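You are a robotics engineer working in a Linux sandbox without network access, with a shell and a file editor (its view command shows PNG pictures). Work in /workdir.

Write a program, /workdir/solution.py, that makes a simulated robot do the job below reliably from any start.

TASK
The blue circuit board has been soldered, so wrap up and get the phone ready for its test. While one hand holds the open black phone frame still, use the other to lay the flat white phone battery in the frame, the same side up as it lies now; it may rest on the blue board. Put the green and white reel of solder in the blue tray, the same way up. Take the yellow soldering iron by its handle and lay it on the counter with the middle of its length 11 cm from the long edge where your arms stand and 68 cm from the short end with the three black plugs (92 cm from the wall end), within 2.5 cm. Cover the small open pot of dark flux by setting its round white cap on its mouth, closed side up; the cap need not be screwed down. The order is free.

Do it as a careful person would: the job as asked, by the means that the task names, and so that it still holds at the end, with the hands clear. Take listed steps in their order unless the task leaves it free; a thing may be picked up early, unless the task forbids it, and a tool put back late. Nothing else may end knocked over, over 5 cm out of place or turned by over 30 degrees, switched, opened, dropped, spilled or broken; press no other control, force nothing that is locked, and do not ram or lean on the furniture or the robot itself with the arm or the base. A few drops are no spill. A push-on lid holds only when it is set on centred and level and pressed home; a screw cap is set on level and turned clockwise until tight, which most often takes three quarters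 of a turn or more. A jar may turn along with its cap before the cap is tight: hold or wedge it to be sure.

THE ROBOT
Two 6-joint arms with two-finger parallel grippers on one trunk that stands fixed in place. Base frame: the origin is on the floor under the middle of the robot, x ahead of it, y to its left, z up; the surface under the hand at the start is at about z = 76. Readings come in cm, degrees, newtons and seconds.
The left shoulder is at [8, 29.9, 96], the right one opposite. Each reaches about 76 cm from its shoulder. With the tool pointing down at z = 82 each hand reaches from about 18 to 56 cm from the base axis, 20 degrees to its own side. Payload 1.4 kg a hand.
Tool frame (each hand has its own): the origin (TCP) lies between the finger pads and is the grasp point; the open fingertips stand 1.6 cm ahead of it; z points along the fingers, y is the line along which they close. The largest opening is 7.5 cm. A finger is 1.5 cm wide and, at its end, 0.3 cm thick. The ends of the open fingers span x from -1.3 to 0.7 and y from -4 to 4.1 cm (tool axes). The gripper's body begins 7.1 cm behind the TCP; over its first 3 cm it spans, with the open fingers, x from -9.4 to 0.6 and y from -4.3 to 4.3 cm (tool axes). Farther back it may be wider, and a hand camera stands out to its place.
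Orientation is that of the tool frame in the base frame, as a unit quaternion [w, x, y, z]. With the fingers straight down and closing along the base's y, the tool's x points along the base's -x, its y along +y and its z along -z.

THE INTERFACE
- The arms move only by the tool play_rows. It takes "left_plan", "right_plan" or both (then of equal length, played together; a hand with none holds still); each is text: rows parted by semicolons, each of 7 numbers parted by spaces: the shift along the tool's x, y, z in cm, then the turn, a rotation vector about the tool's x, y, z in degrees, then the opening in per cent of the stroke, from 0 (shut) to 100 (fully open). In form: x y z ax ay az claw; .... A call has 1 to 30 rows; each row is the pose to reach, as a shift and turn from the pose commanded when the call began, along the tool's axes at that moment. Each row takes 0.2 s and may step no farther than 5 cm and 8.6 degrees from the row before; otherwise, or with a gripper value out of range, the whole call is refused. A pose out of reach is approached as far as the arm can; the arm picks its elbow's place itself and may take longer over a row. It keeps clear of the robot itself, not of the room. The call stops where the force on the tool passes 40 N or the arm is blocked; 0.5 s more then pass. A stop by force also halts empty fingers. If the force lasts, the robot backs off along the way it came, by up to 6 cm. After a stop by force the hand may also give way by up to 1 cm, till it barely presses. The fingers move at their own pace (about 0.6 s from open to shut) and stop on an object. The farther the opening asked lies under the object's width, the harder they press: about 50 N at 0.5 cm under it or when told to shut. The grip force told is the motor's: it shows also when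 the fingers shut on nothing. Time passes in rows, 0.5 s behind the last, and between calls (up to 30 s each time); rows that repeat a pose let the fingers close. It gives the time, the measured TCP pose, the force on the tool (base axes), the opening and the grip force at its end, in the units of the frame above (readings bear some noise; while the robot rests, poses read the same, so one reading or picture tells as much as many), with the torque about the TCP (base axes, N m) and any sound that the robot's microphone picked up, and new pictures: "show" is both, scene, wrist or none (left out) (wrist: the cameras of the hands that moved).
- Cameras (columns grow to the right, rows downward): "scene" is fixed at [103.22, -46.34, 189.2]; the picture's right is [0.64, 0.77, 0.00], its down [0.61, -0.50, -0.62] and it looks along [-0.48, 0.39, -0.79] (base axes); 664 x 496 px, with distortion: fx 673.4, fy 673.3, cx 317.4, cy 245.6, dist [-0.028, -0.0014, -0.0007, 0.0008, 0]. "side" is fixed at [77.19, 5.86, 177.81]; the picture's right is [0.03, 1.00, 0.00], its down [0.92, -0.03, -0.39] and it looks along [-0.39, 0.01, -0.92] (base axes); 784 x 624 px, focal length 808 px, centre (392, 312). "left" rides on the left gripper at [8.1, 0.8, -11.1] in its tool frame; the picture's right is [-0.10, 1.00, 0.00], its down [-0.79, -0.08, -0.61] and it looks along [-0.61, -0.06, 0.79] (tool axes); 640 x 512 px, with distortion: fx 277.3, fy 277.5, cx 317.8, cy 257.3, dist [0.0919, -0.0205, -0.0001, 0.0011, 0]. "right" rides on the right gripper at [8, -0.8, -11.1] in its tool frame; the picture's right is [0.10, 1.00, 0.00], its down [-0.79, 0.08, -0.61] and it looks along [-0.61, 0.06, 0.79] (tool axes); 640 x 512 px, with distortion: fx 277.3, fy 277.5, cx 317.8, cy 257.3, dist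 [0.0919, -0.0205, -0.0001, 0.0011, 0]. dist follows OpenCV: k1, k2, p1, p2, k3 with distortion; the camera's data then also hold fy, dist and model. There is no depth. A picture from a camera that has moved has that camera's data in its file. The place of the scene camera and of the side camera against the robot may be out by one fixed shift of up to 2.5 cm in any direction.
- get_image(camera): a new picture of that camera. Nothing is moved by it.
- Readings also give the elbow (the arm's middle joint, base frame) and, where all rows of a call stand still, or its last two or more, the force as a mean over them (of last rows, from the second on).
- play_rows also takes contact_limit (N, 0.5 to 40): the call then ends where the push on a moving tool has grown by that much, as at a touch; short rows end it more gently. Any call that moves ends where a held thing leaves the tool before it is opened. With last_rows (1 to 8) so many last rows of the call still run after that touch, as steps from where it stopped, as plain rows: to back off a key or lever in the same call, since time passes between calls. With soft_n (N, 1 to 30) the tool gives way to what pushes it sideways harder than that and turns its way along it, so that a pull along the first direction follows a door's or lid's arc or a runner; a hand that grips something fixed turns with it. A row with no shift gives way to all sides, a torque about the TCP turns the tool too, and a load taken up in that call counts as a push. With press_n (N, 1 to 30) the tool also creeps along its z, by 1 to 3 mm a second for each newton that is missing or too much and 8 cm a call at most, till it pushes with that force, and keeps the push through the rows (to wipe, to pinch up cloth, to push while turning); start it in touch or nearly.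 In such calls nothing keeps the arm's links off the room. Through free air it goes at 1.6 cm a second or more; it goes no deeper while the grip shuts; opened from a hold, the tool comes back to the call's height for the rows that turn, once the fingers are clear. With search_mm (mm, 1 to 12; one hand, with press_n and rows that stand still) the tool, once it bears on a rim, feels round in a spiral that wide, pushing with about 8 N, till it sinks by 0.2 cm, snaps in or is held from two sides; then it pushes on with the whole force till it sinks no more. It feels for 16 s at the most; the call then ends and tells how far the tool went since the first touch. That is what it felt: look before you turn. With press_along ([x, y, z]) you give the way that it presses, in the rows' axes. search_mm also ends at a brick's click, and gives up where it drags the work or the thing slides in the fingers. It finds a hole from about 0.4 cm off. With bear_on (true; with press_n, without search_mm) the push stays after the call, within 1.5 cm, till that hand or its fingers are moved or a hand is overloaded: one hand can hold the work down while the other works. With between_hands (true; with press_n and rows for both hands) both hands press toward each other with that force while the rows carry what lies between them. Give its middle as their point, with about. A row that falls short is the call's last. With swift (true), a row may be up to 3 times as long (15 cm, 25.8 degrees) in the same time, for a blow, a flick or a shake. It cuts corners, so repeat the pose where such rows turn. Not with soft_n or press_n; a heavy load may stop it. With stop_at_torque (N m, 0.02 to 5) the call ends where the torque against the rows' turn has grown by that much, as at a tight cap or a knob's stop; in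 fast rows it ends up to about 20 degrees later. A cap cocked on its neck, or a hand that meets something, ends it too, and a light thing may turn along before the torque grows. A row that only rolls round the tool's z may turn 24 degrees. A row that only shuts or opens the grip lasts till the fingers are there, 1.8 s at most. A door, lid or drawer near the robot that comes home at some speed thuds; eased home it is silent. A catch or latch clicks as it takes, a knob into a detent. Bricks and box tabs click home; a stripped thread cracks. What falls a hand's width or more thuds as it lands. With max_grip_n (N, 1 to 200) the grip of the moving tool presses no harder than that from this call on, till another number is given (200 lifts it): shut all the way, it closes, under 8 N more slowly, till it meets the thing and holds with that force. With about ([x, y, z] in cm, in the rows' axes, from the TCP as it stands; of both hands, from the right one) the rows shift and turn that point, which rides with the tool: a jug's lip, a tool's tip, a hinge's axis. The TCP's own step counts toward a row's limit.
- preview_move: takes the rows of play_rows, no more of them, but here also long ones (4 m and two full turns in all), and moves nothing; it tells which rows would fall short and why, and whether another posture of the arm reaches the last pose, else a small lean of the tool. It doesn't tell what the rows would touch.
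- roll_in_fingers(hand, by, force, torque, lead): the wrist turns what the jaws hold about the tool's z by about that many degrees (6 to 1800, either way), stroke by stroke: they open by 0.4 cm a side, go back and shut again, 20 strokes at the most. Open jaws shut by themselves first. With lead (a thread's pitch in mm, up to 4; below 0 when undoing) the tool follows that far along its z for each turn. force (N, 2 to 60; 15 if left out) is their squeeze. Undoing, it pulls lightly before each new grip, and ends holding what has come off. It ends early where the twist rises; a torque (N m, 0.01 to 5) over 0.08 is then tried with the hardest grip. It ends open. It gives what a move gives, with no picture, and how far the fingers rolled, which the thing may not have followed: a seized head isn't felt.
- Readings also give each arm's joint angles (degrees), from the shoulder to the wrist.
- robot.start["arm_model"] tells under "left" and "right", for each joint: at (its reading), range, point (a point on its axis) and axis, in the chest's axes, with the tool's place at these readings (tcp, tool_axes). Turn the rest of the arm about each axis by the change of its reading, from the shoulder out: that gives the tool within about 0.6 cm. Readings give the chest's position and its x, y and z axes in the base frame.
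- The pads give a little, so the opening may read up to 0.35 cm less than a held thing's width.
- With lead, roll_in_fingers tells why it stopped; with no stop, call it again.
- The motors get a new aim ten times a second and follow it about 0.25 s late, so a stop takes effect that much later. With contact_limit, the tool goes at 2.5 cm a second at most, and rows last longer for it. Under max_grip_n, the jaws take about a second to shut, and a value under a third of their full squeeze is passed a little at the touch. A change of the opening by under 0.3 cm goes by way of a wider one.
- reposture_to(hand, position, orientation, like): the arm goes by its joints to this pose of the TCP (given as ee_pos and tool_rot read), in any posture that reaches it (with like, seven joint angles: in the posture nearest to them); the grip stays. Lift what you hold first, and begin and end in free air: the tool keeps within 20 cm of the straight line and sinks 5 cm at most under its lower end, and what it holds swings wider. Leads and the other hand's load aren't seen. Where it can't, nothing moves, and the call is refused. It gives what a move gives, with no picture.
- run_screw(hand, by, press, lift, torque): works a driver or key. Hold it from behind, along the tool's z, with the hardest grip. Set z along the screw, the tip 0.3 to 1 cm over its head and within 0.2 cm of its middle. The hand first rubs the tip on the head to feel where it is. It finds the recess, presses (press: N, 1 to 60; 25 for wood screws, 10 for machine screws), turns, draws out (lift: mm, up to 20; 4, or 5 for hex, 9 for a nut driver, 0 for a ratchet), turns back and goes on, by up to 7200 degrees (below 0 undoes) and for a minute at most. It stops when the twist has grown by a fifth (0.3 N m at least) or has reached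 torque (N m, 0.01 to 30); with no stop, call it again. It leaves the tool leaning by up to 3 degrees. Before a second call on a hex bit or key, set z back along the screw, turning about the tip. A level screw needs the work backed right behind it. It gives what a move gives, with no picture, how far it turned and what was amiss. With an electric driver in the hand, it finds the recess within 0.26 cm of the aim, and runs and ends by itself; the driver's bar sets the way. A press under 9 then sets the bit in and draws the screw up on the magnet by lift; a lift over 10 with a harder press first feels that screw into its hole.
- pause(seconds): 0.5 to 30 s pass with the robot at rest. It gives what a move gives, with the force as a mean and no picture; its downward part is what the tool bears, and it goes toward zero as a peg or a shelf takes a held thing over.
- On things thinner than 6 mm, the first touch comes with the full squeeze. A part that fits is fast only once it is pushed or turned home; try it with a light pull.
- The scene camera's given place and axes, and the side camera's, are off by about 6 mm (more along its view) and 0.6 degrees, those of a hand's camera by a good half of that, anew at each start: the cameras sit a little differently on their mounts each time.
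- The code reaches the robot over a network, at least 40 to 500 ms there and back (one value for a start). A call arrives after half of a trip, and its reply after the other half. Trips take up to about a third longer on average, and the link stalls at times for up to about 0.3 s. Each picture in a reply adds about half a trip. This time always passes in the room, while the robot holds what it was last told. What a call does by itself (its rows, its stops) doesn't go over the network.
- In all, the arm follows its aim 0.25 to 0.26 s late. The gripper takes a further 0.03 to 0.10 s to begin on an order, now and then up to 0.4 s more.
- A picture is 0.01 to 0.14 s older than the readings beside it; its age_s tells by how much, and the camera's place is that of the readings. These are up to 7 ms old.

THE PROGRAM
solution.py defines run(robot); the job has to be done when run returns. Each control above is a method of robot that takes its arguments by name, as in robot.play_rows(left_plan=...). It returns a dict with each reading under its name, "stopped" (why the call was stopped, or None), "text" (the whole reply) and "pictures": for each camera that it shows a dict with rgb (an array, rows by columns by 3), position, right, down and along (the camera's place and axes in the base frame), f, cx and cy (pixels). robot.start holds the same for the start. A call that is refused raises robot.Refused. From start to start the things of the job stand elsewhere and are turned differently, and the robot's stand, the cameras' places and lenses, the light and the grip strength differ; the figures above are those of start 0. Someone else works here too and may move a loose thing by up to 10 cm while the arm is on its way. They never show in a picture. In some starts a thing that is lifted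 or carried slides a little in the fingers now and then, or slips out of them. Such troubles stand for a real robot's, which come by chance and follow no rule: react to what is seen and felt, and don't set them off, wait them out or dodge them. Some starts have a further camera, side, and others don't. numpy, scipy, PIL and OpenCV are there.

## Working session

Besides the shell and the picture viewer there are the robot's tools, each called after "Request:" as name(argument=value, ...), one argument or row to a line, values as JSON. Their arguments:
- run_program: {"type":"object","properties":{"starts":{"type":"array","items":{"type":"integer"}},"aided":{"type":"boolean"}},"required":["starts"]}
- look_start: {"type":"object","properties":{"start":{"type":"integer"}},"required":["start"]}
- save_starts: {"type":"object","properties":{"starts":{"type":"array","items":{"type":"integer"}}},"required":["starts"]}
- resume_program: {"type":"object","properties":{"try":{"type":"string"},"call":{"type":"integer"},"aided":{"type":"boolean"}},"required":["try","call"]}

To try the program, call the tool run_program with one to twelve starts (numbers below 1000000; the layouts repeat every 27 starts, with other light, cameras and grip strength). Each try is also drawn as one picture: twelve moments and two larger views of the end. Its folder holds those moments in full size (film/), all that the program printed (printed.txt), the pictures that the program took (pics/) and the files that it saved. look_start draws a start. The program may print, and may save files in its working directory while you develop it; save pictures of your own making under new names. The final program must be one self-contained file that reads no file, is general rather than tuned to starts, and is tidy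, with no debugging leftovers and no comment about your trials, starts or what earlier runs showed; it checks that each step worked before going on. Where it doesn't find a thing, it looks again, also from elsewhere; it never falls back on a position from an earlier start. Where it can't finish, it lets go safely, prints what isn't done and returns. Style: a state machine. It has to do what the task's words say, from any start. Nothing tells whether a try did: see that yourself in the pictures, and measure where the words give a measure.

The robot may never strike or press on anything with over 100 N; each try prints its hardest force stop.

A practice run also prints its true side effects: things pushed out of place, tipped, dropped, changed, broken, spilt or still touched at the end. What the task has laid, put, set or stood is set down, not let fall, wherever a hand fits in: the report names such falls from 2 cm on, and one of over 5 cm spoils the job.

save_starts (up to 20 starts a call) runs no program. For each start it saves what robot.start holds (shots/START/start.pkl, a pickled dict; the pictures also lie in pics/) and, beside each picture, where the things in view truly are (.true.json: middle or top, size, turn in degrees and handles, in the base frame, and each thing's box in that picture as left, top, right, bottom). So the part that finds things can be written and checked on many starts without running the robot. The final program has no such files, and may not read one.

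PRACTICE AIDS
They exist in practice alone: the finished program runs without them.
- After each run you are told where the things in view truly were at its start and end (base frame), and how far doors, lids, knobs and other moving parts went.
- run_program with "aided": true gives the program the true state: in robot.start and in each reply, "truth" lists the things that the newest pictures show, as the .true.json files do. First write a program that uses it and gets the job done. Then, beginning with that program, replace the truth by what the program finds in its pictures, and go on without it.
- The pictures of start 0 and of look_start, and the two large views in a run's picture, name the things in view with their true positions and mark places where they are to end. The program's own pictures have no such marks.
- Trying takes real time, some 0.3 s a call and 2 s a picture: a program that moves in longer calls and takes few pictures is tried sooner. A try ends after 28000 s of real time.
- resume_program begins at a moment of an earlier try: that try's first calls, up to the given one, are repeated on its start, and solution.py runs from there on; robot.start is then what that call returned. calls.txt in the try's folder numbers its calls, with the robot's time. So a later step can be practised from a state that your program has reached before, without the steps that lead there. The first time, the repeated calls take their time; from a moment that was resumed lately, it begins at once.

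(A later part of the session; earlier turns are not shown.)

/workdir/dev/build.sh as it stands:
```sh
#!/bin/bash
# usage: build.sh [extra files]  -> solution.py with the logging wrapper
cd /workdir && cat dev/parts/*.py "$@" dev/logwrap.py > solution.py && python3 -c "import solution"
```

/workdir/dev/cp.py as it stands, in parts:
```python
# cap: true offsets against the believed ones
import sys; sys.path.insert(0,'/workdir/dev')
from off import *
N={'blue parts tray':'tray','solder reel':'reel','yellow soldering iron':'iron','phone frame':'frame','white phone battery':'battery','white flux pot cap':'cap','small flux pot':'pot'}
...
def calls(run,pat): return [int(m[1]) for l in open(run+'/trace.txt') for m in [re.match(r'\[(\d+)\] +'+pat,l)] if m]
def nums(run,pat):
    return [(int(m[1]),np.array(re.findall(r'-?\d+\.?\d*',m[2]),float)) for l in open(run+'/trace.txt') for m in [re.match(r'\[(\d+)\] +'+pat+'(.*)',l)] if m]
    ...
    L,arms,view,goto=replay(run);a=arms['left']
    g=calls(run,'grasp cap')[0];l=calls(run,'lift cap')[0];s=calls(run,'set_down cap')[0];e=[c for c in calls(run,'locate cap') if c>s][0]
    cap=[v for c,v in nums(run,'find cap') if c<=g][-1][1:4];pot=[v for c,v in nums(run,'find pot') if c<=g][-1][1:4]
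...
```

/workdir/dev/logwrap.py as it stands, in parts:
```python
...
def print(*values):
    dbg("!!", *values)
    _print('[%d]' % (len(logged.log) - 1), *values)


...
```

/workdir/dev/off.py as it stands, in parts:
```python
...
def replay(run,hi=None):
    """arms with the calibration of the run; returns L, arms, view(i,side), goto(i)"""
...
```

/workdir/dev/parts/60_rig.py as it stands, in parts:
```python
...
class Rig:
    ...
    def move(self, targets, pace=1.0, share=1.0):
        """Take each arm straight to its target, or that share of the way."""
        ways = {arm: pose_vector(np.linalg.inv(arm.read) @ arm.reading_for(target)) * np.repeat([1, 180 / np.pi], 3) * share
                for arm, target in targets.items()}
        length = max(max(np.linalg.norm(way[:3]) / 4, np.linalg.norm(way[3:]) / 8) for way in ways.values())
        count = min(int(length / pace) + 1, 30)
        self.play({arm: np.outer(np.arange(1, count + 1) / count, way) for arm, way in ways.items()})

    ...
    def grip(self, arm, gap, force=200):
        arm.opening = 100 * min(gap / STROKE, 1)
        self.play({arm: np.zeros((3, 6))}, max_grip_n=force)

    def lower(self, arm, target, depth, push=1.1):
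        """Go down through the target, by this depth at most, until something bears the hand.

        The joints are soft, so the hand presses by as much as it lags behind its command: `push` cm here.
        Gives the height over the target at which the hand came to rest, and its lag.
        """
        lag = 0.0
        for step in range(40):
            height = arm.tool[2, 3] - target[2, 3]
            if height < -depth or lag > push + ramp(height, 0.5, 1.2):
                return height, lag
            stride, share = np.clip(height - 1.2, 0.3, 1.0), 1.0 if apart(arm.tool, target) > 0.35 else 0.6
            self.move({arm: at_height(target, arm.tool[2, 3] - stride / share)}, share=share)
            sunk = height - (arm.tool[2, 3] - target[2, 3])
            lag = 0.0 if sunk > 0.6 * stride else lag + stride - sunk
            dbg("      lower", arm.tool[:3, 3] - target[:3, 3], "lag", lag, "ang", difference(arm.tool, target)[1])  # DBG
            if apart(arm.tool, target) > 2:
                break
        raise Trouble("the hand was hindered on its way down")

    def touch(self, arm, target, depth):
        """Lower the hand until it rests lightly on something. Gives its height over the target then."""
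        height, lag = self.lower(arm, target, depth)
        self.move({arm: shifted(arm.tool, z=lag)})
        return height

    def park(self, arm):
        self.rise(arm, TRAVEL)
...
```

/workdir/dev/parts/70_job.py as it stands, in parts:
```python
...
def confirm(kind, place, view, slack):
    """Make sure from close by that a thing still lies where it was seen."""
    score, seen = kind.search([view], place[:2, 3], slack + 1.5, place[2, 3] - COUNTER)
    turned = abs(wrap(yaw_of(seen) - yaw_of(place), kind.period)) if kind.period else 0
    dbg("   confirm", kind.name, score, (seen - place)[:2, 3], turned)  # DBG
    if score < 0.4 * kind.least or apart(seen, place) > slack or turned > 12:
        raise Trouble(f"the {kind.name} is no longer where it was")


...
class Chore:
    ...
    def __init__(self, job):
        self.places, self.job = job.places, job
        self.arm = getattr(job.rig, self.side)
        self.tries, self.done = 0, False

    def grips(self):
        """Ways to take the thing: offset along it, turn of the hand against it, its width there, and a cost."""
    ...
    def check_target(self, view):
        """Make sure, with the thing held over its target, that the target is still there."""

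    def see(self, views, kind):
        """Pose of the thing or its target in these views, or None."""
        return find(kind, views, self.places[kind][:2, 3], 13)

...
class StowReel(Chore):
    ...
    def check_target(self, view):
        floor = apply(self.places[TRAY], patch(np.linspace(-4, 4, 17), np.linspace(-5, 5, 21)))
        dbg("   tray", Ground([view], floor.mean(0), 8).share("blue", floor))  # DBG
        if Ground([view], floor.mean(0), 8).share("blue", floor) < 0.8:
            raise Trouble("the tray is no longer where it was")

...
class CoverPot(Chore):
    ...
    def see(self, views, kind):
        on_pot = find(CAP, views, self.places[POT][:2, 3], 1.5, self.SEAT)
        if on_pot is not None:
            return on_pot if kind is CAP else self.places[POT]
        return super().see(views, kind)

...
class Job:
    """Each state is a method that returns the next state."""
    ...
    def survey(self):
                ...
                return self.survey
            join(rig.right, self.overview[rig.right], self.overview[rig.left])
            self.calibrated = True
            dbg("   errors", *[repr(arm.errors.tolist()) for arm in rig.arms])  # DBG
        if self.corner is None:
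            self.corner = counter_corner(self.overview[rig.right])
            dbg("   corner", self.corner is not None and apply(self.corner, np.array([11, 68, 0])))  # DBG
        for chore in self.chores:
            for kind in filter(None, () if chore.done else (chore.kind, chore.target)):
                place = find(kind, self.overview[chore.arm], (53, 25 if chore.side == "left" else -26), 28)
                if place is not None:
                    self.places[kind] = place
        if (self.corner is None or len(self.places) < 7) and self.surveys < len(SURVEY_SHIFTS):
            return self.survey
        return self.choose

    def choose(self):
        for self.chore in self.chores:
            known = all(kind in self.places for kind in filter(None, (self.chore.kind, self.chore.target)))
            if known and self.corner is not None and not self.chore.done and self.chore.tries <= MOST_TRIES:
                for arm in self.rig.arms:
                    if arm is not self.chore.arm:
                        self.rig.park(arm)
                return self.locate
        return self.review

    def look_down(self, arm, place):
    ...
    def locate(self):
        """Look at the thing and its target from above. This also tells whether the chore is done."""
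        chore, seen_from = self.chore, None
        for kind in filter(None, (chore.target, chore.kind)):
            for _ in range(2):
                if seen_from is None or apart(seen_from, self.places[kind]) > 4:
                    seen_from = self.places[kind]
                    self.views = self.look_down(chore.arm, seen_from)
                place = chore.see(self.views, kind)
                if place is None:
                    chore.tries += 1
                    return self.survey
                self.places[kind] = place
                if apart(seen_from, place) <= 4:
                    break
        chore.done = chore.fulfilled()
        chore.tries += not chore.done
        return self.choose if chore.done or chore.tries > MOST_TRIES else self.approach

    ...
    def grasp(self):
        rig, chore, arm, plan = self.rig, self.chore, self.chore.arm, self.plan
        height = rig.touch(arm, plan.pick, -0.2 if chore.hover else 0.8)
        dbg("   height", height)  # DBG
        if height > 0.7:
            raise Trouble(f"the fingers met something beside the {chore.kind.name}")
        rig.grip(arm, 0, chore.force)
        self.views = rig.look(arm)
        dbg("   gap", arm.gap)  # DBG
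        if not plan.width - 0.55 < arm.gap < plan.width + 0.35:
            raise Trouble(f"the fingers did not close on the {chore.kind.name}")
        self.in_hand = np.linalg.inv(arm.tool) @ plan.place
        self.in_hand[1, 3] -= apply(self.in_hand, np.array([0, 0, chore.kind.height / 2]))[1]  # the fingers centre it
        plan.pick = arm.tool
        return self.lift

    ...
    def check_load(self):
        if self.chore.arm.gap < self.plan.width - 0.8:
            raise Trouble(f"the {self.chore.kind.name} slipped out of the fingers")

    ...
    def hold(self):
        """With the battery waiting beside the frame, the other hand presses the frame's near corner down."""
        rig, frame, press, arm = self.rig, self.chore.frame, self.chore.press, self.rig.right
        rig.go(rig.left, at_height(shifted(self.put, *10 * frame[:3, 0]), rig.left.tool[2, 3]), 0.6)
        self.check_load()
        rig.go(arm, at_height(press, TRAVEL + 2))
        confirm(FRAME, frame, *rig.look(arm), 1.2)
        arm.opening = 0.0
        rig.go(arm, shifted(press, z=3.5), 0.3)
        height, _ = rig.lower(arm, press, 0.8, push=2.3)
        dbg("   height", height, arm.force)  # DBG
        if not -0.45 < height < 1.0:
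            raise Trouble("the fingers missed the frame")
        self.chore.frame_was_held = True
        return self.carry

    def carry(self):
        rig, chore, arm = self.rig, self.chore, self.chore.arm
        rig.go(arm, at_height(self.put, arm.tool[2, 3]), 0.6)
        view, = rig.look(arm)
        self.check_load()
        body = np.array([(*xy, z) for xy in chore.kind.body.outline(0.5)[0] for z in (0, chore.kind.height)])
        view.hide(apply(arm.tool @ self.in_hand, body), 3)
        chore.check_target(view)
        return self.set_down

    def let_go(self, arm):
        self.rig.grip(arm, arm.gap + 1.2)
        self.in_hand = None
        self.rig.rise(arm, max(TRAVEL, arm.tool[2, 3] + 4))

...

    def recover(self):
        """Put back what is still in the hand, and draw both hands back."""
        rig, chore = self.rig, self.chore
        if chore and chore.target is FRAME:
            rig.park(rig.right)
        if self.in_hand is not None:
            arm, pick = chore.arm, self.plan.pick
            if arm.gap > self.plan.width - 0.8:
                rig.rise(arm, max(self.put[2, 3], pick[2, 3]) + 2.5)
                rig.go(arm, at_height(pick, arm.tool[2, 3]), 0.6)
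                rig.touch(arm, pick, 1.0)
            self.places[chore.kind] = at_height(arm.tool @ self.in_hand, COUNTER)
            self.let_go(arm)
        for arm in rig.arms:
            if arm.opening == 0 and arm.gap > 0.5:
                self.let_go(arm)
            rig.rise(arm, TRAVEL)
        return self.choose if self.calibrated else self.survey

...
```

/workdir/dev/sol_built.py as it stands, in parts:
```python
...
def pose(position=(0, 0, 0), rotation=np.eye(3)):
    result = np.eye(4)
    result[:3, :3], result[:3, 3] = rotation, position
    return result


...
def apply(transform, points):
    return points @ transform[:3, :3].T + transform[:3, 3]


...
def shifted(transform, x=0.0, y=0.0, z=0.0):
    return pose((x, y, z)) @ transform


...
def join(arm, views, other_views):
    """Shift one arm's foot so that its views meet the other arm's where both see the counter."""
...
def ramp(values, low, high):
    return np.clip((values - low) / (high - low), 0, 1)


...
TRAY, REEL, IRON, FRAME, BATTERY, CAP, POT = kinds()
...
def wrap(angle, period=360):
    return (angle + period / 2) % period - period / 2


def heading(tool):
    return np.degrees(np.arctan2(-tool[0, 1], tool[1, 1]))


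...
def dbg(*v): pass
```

```bash
cd /workdir; cat > dev/sl.py <<'E'
# in-hand slides: true centre in the calibrated tool frame while held
import sys; sys.path.insert(0,'/workdir/dev')
from cp import *
def fresh(L,i,nm):
    for t in L[i][2].get('truth') or []:
        if N.get(t['name'])==nm and 'centre' in t and t['size'][2]>0.3: return t
for run in sys.argv[1:]:
    L,arms,view,goto=replay(run)
    for nm in('iron','reel','battery','cap'):
        a=arms['right' if nm=='reel' else 'left']
        for l in calls(run,'lift '+nm):
            ref=None;out=[]
            for i in range(l,min(l+60,len(L))):
                goto(i);t=fresh(L,i,nm)
                if i>l and a.gap>g0+0.5: break
                if i==l: g0=a.gap
                if t is None: continue
                c=apply(np.linalg.inv(a.tool),np.array(t['centre']));y=wrap(t['yaw']-heading(a.tool),180)
                if ref is not None and (np.linalg.norm(c-ref[0])>(0.6 if nm=='iron' else 0.3) or abs(t['tilt']-ref[2])>(5 if nm!='iron' else 9)): out.append(f"{i}: d{(c-ref[0]).round(1)} tilt {ref[2]}->{t['tilt']} z{t['centre'][2]} gap {a.gap}")
                ref=(c,y,t['tilt'])
            if out: print(run[5:],nm,l,'..',i,'; '.join(out[:4]))
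E
python3 dev/sl.py runs/011_* runs/010_* 2>&1 | cut -c1-260
```

```text
011_start0 iron 35 .. 57 42: d[ 0.6  1.4 -0.6] tilt 2->1 z81.6 gap 2.15
011_start0 battery 144 .. 186 149: d[ 0.2 -1.6 -0.2] tilt 0->0 z79.4 gap 4.44; 150: d[-1.  -0.4  0.7] tilt 0->1 z79.6 gap 4.44
011_start1 reel 104 .. 123 109: d[ 0.3 -0.4 -0.2] tilt 0->1 z81.4 gap 5.09
011_start1 battery 157 .. 193 162: d[ 0.4  0.3 -0.2] tilt 0->1 z80.0 gap 4.44
011_start10 iron 38 .. 61 46: d[-0.7  1.1  0.2] tilt 4->13 z81.5 gap 2.1
011_start10 battery 150 .. 188 156: d[ 0.5 -1.3 -0.2] tilt 4->6 z80.5 gap 4.43
011_start10 cap 235 .. 256 241: d[-0.1  0.5  0.2] tilt 0->2 z85.3 gap 3.41
011_start14 iron 31 .. 46 35: d[-0.2  0.9  0.6] tilt 1->3 z79.9 gap 2.05; 36: d[-0.6 -0.3 -0.3] tilt 3->2 z80.5 gap 2.05
011_start3 iron 38 .. 59 44: d[ 0.7  1.  -0.4] tilt 4->14 z82.1 gap 2.11
011_start3 battery 147 .. 186 153: d[-1.4 -0.5  0.6] tilt 0->1 z80.2 gap 4.44
011_start3 cap 231 .. 250 237: d[ 0.3  0.2 -0.2] tilt 0->1 z84.8 gap 3.4
011_start5 iron 35 .. 56 41: d[-0.3 -0.6  0.1] tilt 2->1 z81.5 gap 2.1
011_start5 battery 161 .. 206 167: d[ 0.7  0.9 -0.5] tilt 0->2 z83.7 gap 4.43
011_start7 iron 35 .. 56 41: d[ 0.3  0.9 -0.3] tilt 2->1 z81.4 gap 2.1
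011_start7 battery 139 .. 151 144: d[ 0.7 -1.3  3.5] tilt 10->7 z76.7 gap 3.4; 147: d[0.  0.2 0.3] tilt 7->7 z76.7 gap 2.72; 148: d[ 0.5 -0.2  0.4] tilt 7->7 z76.7 gap 2.72; 149: d[ 1.9 -0.   3.1] tilt 7->7 z76.7 gap 2.72
011_start8 iron 38 .. 59 43: d[ 0.8  0.1 -0.5] tilt 2->7 z80.9 gap 2.04
011_start8 battery 163 .. 204 169: d[-0.8  0.7  0.3] tilt 4->5 z80.6 gap 4.42; 189: d[ 0.2 -0.1  0.2] tilt 5->3 z79.1 gap 4.42
011_start8 cap 249 .. 270 255: d[ 0.4 -0.2 -0.2] tilt 0->1 z84.9 gap 3.41
Traceback (most recent call last):
  File "/workdir/dev/sl.py", line 11, in <module>
    for l in calls(run,'lift '+nm):
             ~~~~~^^^^^^^^^^^^^^^^
  File "/workdir/dev/cp.py", line 9, in calls
    def calls(run,pat): return [int(m[1]) for l in open(run+'/trace.txt') for m in [re.match(r'\[(\d+)\] +'+pat,l)] if m]
                                                   ~~~~^^^^^^^^^^^^^^^^^^
FileNotFoundError: [Errno 2] No such file or directory: 'runs/010_start0/trace.txt'
```

```bash
cd /workdir; cat > dev/sl.py <<'E'
# in-hand slides: true centre in the calibrated tool frame at the grip and while lowering
import sys; sys.path.insert(0,'/workdir/dev')
from cp import *
def fresh(L,i,nm):
    for t in L[i][2].get('truth') or []:
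        if N.get(t['name'])==nm and 'centre' in t and t['size'][2]>0.3: return t
for run in sys.argv[1:]:
    L,arms,view,goto=replay(run);line=run[5:]+': '
    for nm in('iron','reel','battery','cap'):
        a=arms['right' if nm=='reel' else 'left']
        for l in calls(run,'lift '+nm):
            s=[c for c in calls(run,'set_down '+nm) if l<c<l+45]
            if not s: line+=nm+' lost; ';continue
            r=[]
            for i in(l,s[0]):
                goto(i);t=fresh(L,i,nm)
                r.append((apply(np.linalg.inv(a.tool),np.array(t['centre'])),t['tilt']) if t else None)
            line+=f"{nm} {(r[1][0]-r[0][0]).round(1)+0} t{r[0][1]}>{r[1][1]}; " if all(r) else nm+' unseen; '
    print(line)
E
python3 dev/sl.py runs/011_* 2>&1 | cut -c1-260
```

```text
011_start0: iron [ 0.7  1.5 -0.5] t2>1; reel [ 0.  -0.1  0. ] t0>2; battery [-0.7 -2.1  0.6] t0>1; cap [0.2 0.  0. ] t0>1; 
011_start1: iron [-0.4  0.   0.3] t2>3; reel [ 0.3 -0.3 -0.1] t0>1; battery [0.7 0.3 0. ] t0>2; cap [0.3 0.1 0. ] t0>1; 
011_start10: iron [-0.6  1.2  0.4] t4>13; reel [ 0.1 -0.1  0.1] t0>2; battery [ 0.8 -1.3 -0.3] t4>4; cap [-0.1  0.5  0.2] t0>2; 
011_start14: iron [-0.5  0.3  0.3] t1>2; reel [0. 0. 0.] t0>1; battery [0.2 0.  0.1] t0>0; cap [0.2 0.  0.3] t0>2; 
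011_start3: iron [ 0.8  1.2 -0.4] t3>14; reel [0.  0.  0.1] t0>1; battery [-1.  -0.6  0.6] t0>0; cap [ 0.4  0.1 -0.1] t0>1; 
011_start5: iron [-0.2 -0.6  0.2] t2>1; reel [ 0.  -0.1  0.2] t0>1; battery [ 0.9  0.8 -0.3] t0>1; cap [0.1 0.3 0.2] t0>1; 
011_start7: iron [ 0.3  0.8 -0.1] t2>1; reel [ 0.2 -0.1 -0.1] t0>1; battery lost; cap [0. 0. 0.] t0>2; 
011_start8: iron [ 0.9  0.2 -0.4] t2>7; reel [ 0.  -0.1  0.3] t0>4; battery [-0.4  0.6  0.5] t4>3; cap [ 0.4 -0.2 -0.2] t0>1; 
```

```bash
cd /workdir; python3 - <<'E'
s=open('dev/sl.py').read()
s=s.replace("            r=[]\n","            r=[];c,v=[(c,v) for c,v in nums(run,'find '+nm) if c<=l][-1];off=np.r_[v[1:3]-tr(L,c,nm)['centre'][:2],0]\n").replace("np.array(t['centre'])),","np.array(t['centre'])+off),")
open('dev/sl.py','w').write(s)
E
python3 dev/sl.py runs/011_* 2>&1 | cut -c1-260
```

```text
011_start0: iron [-0.4  0.3  0.3] t2>1; reel [ 0.  -0.1  0. ] t0>2; battery [ 0.1 -0.1  0.1] t0>1; cap [0.2 0.  0. ] t0>1; 
011_start1: iron [-0.3  0.3  0.2] t2>3; reel [ 0.4 -0.3 -0.1] t0>1; battery [0.2 0.  0.3] t0>2; cap [0.3 0.1 0. ] t0>1; 
011_start10: iron [-0.2  0.2  0.3] t4>13; reel [ 0.1 -0.1  0.1] t0>2; battery [0.1 0.3 0. ] t4>4; cap [0.1 0.3 0.2] t0>2; 
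011_start14: iron [-0.6  0.1  0.4] t1>2; reel [0.  0.  0.1] t0>1; battery [0.2 0.  0.1] t0>0; cap [0.2 0.1 0.3] t0>2; 
011_start3: iron [-0.3  0.1  0.2] t3>14; reel [0.  0.  0.2] t0>1; battery [ 0.2  0.  -0.1] t0>0; cap [0.2 0.  0.1] t0>1; 
011_start5: iron [-0.5  0.2  0.3] t2>1; reel [ 0.  -0.1  0.2] t0>1; battery [ 0.2 -0.1  0. ] t0>1; cap [0.  0.3 0.1] t0>1; 
011_start7: iron [-0.3  0.3  0.3] t2>1; reel [ 0.2 -0.1 -0.1] t0>1; battery lost; cap [0. 0. 0.] t0>2; 
011_start8: iron [0.  0.2 0.3] t2>7; reel [ 0.  -0.1  0.3] t0>4; battery [0.4 0.  0.2] t4>3; cap [ 0.2 -0.1 -0.1] t0>1; 
```

```bash
cd /workdir; mkdir -p dev/bak/b12 && cp dev/parts/*.py dev/bak/b12/; python3 - <<'E'
import re
def sub(f,a,b,n=1):
    s=open('dev/parts/'+f).read(); assert s.count(a)>=1,(f,a); open('dev/parts/'+f,'w').write(s.replace(a,b))
# lighter touch, no relaxing step
sub('60_rig.py','def lower(self, arm, target, depth, push=1.1):','def lower(self, arm, target, depth, push=0.55):')
sub('60_rig.py','''        Gives the height over the target at which the hand came to rest, and its lag.
        """
        lag = 0.0
        for step in range(40):''','''        Gives the height over the target at which the hand came to rest.
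        """
        lag = 0.0
        for _ in range(40):''')
sub('60_rig.py','''lag > push + ramp(height, 0.5, 1.2):
                return height, lag''','''lag > max(push, 2.1 * ramp(height, 0.15, 1.2)):
                return height''')
sub('60_rig.py','''    def touch(self, arm, target, depth):
        """Lower the hand until it rests lightly on something. Gives its height over the target then."""
        height, lag = self.lower(arm, target, depth)
        self.move({arm: shifted(arm.tool, z=lag)})
        return height

''','')
sub('70_job.py','rig.touch(','rig.lower(')
sub('70_job.py','height, _ = rig.lower(','height = rig.lower(')
sub('70_job.py','''        chore.check_target(view)
        return self.set_down
''','''        chore.check_target(view)
        return self.cover if chore.target is POT else self.set_down
''')
sub('70_job.py','''    def recover(self):''','''    def cover(self):
        """The cap fits closely, so it is laid on the rim a little to one side, and a finger slides it home."""
        rig, arm, seat, width = self.rig, self.chore.arm, self.put, self.plan.width
        rig.lower(arm, seat @ pose((0, 0.3, 0)), -0.9)
        self.check_load()
        rig.grip(arm, width + 2.4)
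        self.places[CAP], self.in_hand = self.plan.goal, None
        rig.lower(arm, seat @ pose((0, -0.5, 0)), 0.0)
        dbg("   nudge", (np.linalg.inv(seat) @ arm.tool)[:3, 3])  # DBG
        rig.grip(arm, width - 2 * min((np.linalg.inv(seat) @ arm.tool)[1, 3] + 0.17, 0))
        self.let_go(arm)
        return self.locate

    def recover(self):''')
sub('70_job.py','''        if (self.corner is None or len(self.places) < 7) and''','''        if (self.corner is None or not all(chore.known for chore in self.chores)) and''')
sub('70_job.py','''            known = all(kind in self.places for kind in filter(None, (self.chore.kind, self.chore.target)))
            if known and self.corner''','''            if self.chore.known and self.corner''')
sub('70_job.py','''        self.tries, self.done = 0, False

''','''        self.kinds = [kind for kind in (self.target, self.kind) if kind]
        self.tries, self.done = 0, False

    @property
    def known(self):
        return all(kind in self.places for kind in self.kinds)

''')
sub('70_job.py','for kind in filter(None, () if chore.done else (chore.kind, chore.target)):','for kind in () if chore.done else chore.kinds:')
sub('70_job.py','for kind in filter(None, (chore.target, chore.kind)):','for kind in chore.kinds:')
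sub('70_job.py','if score < 0.4 * kind.least or','if score < 0.25 * kind.least or')
E
cat > dev/x_cap.py <<'E'


_init = Job.__init__


def _cap_only(self, robot):
    _init(self, robot)
    self.chores = self.chores[3:]


Job.__init__ = _cap_only
_cover = Job.cover


def _cover_once(self):
    _cover(self)
    self.views = self.look_down(self.chore.arm, self.places[POT])
    self.chore.see(self.views, CAP)
    return None


Job.cover = _cover_once
E
dev/build.sh dev/x_cap.py
```

```text
(no output)
```

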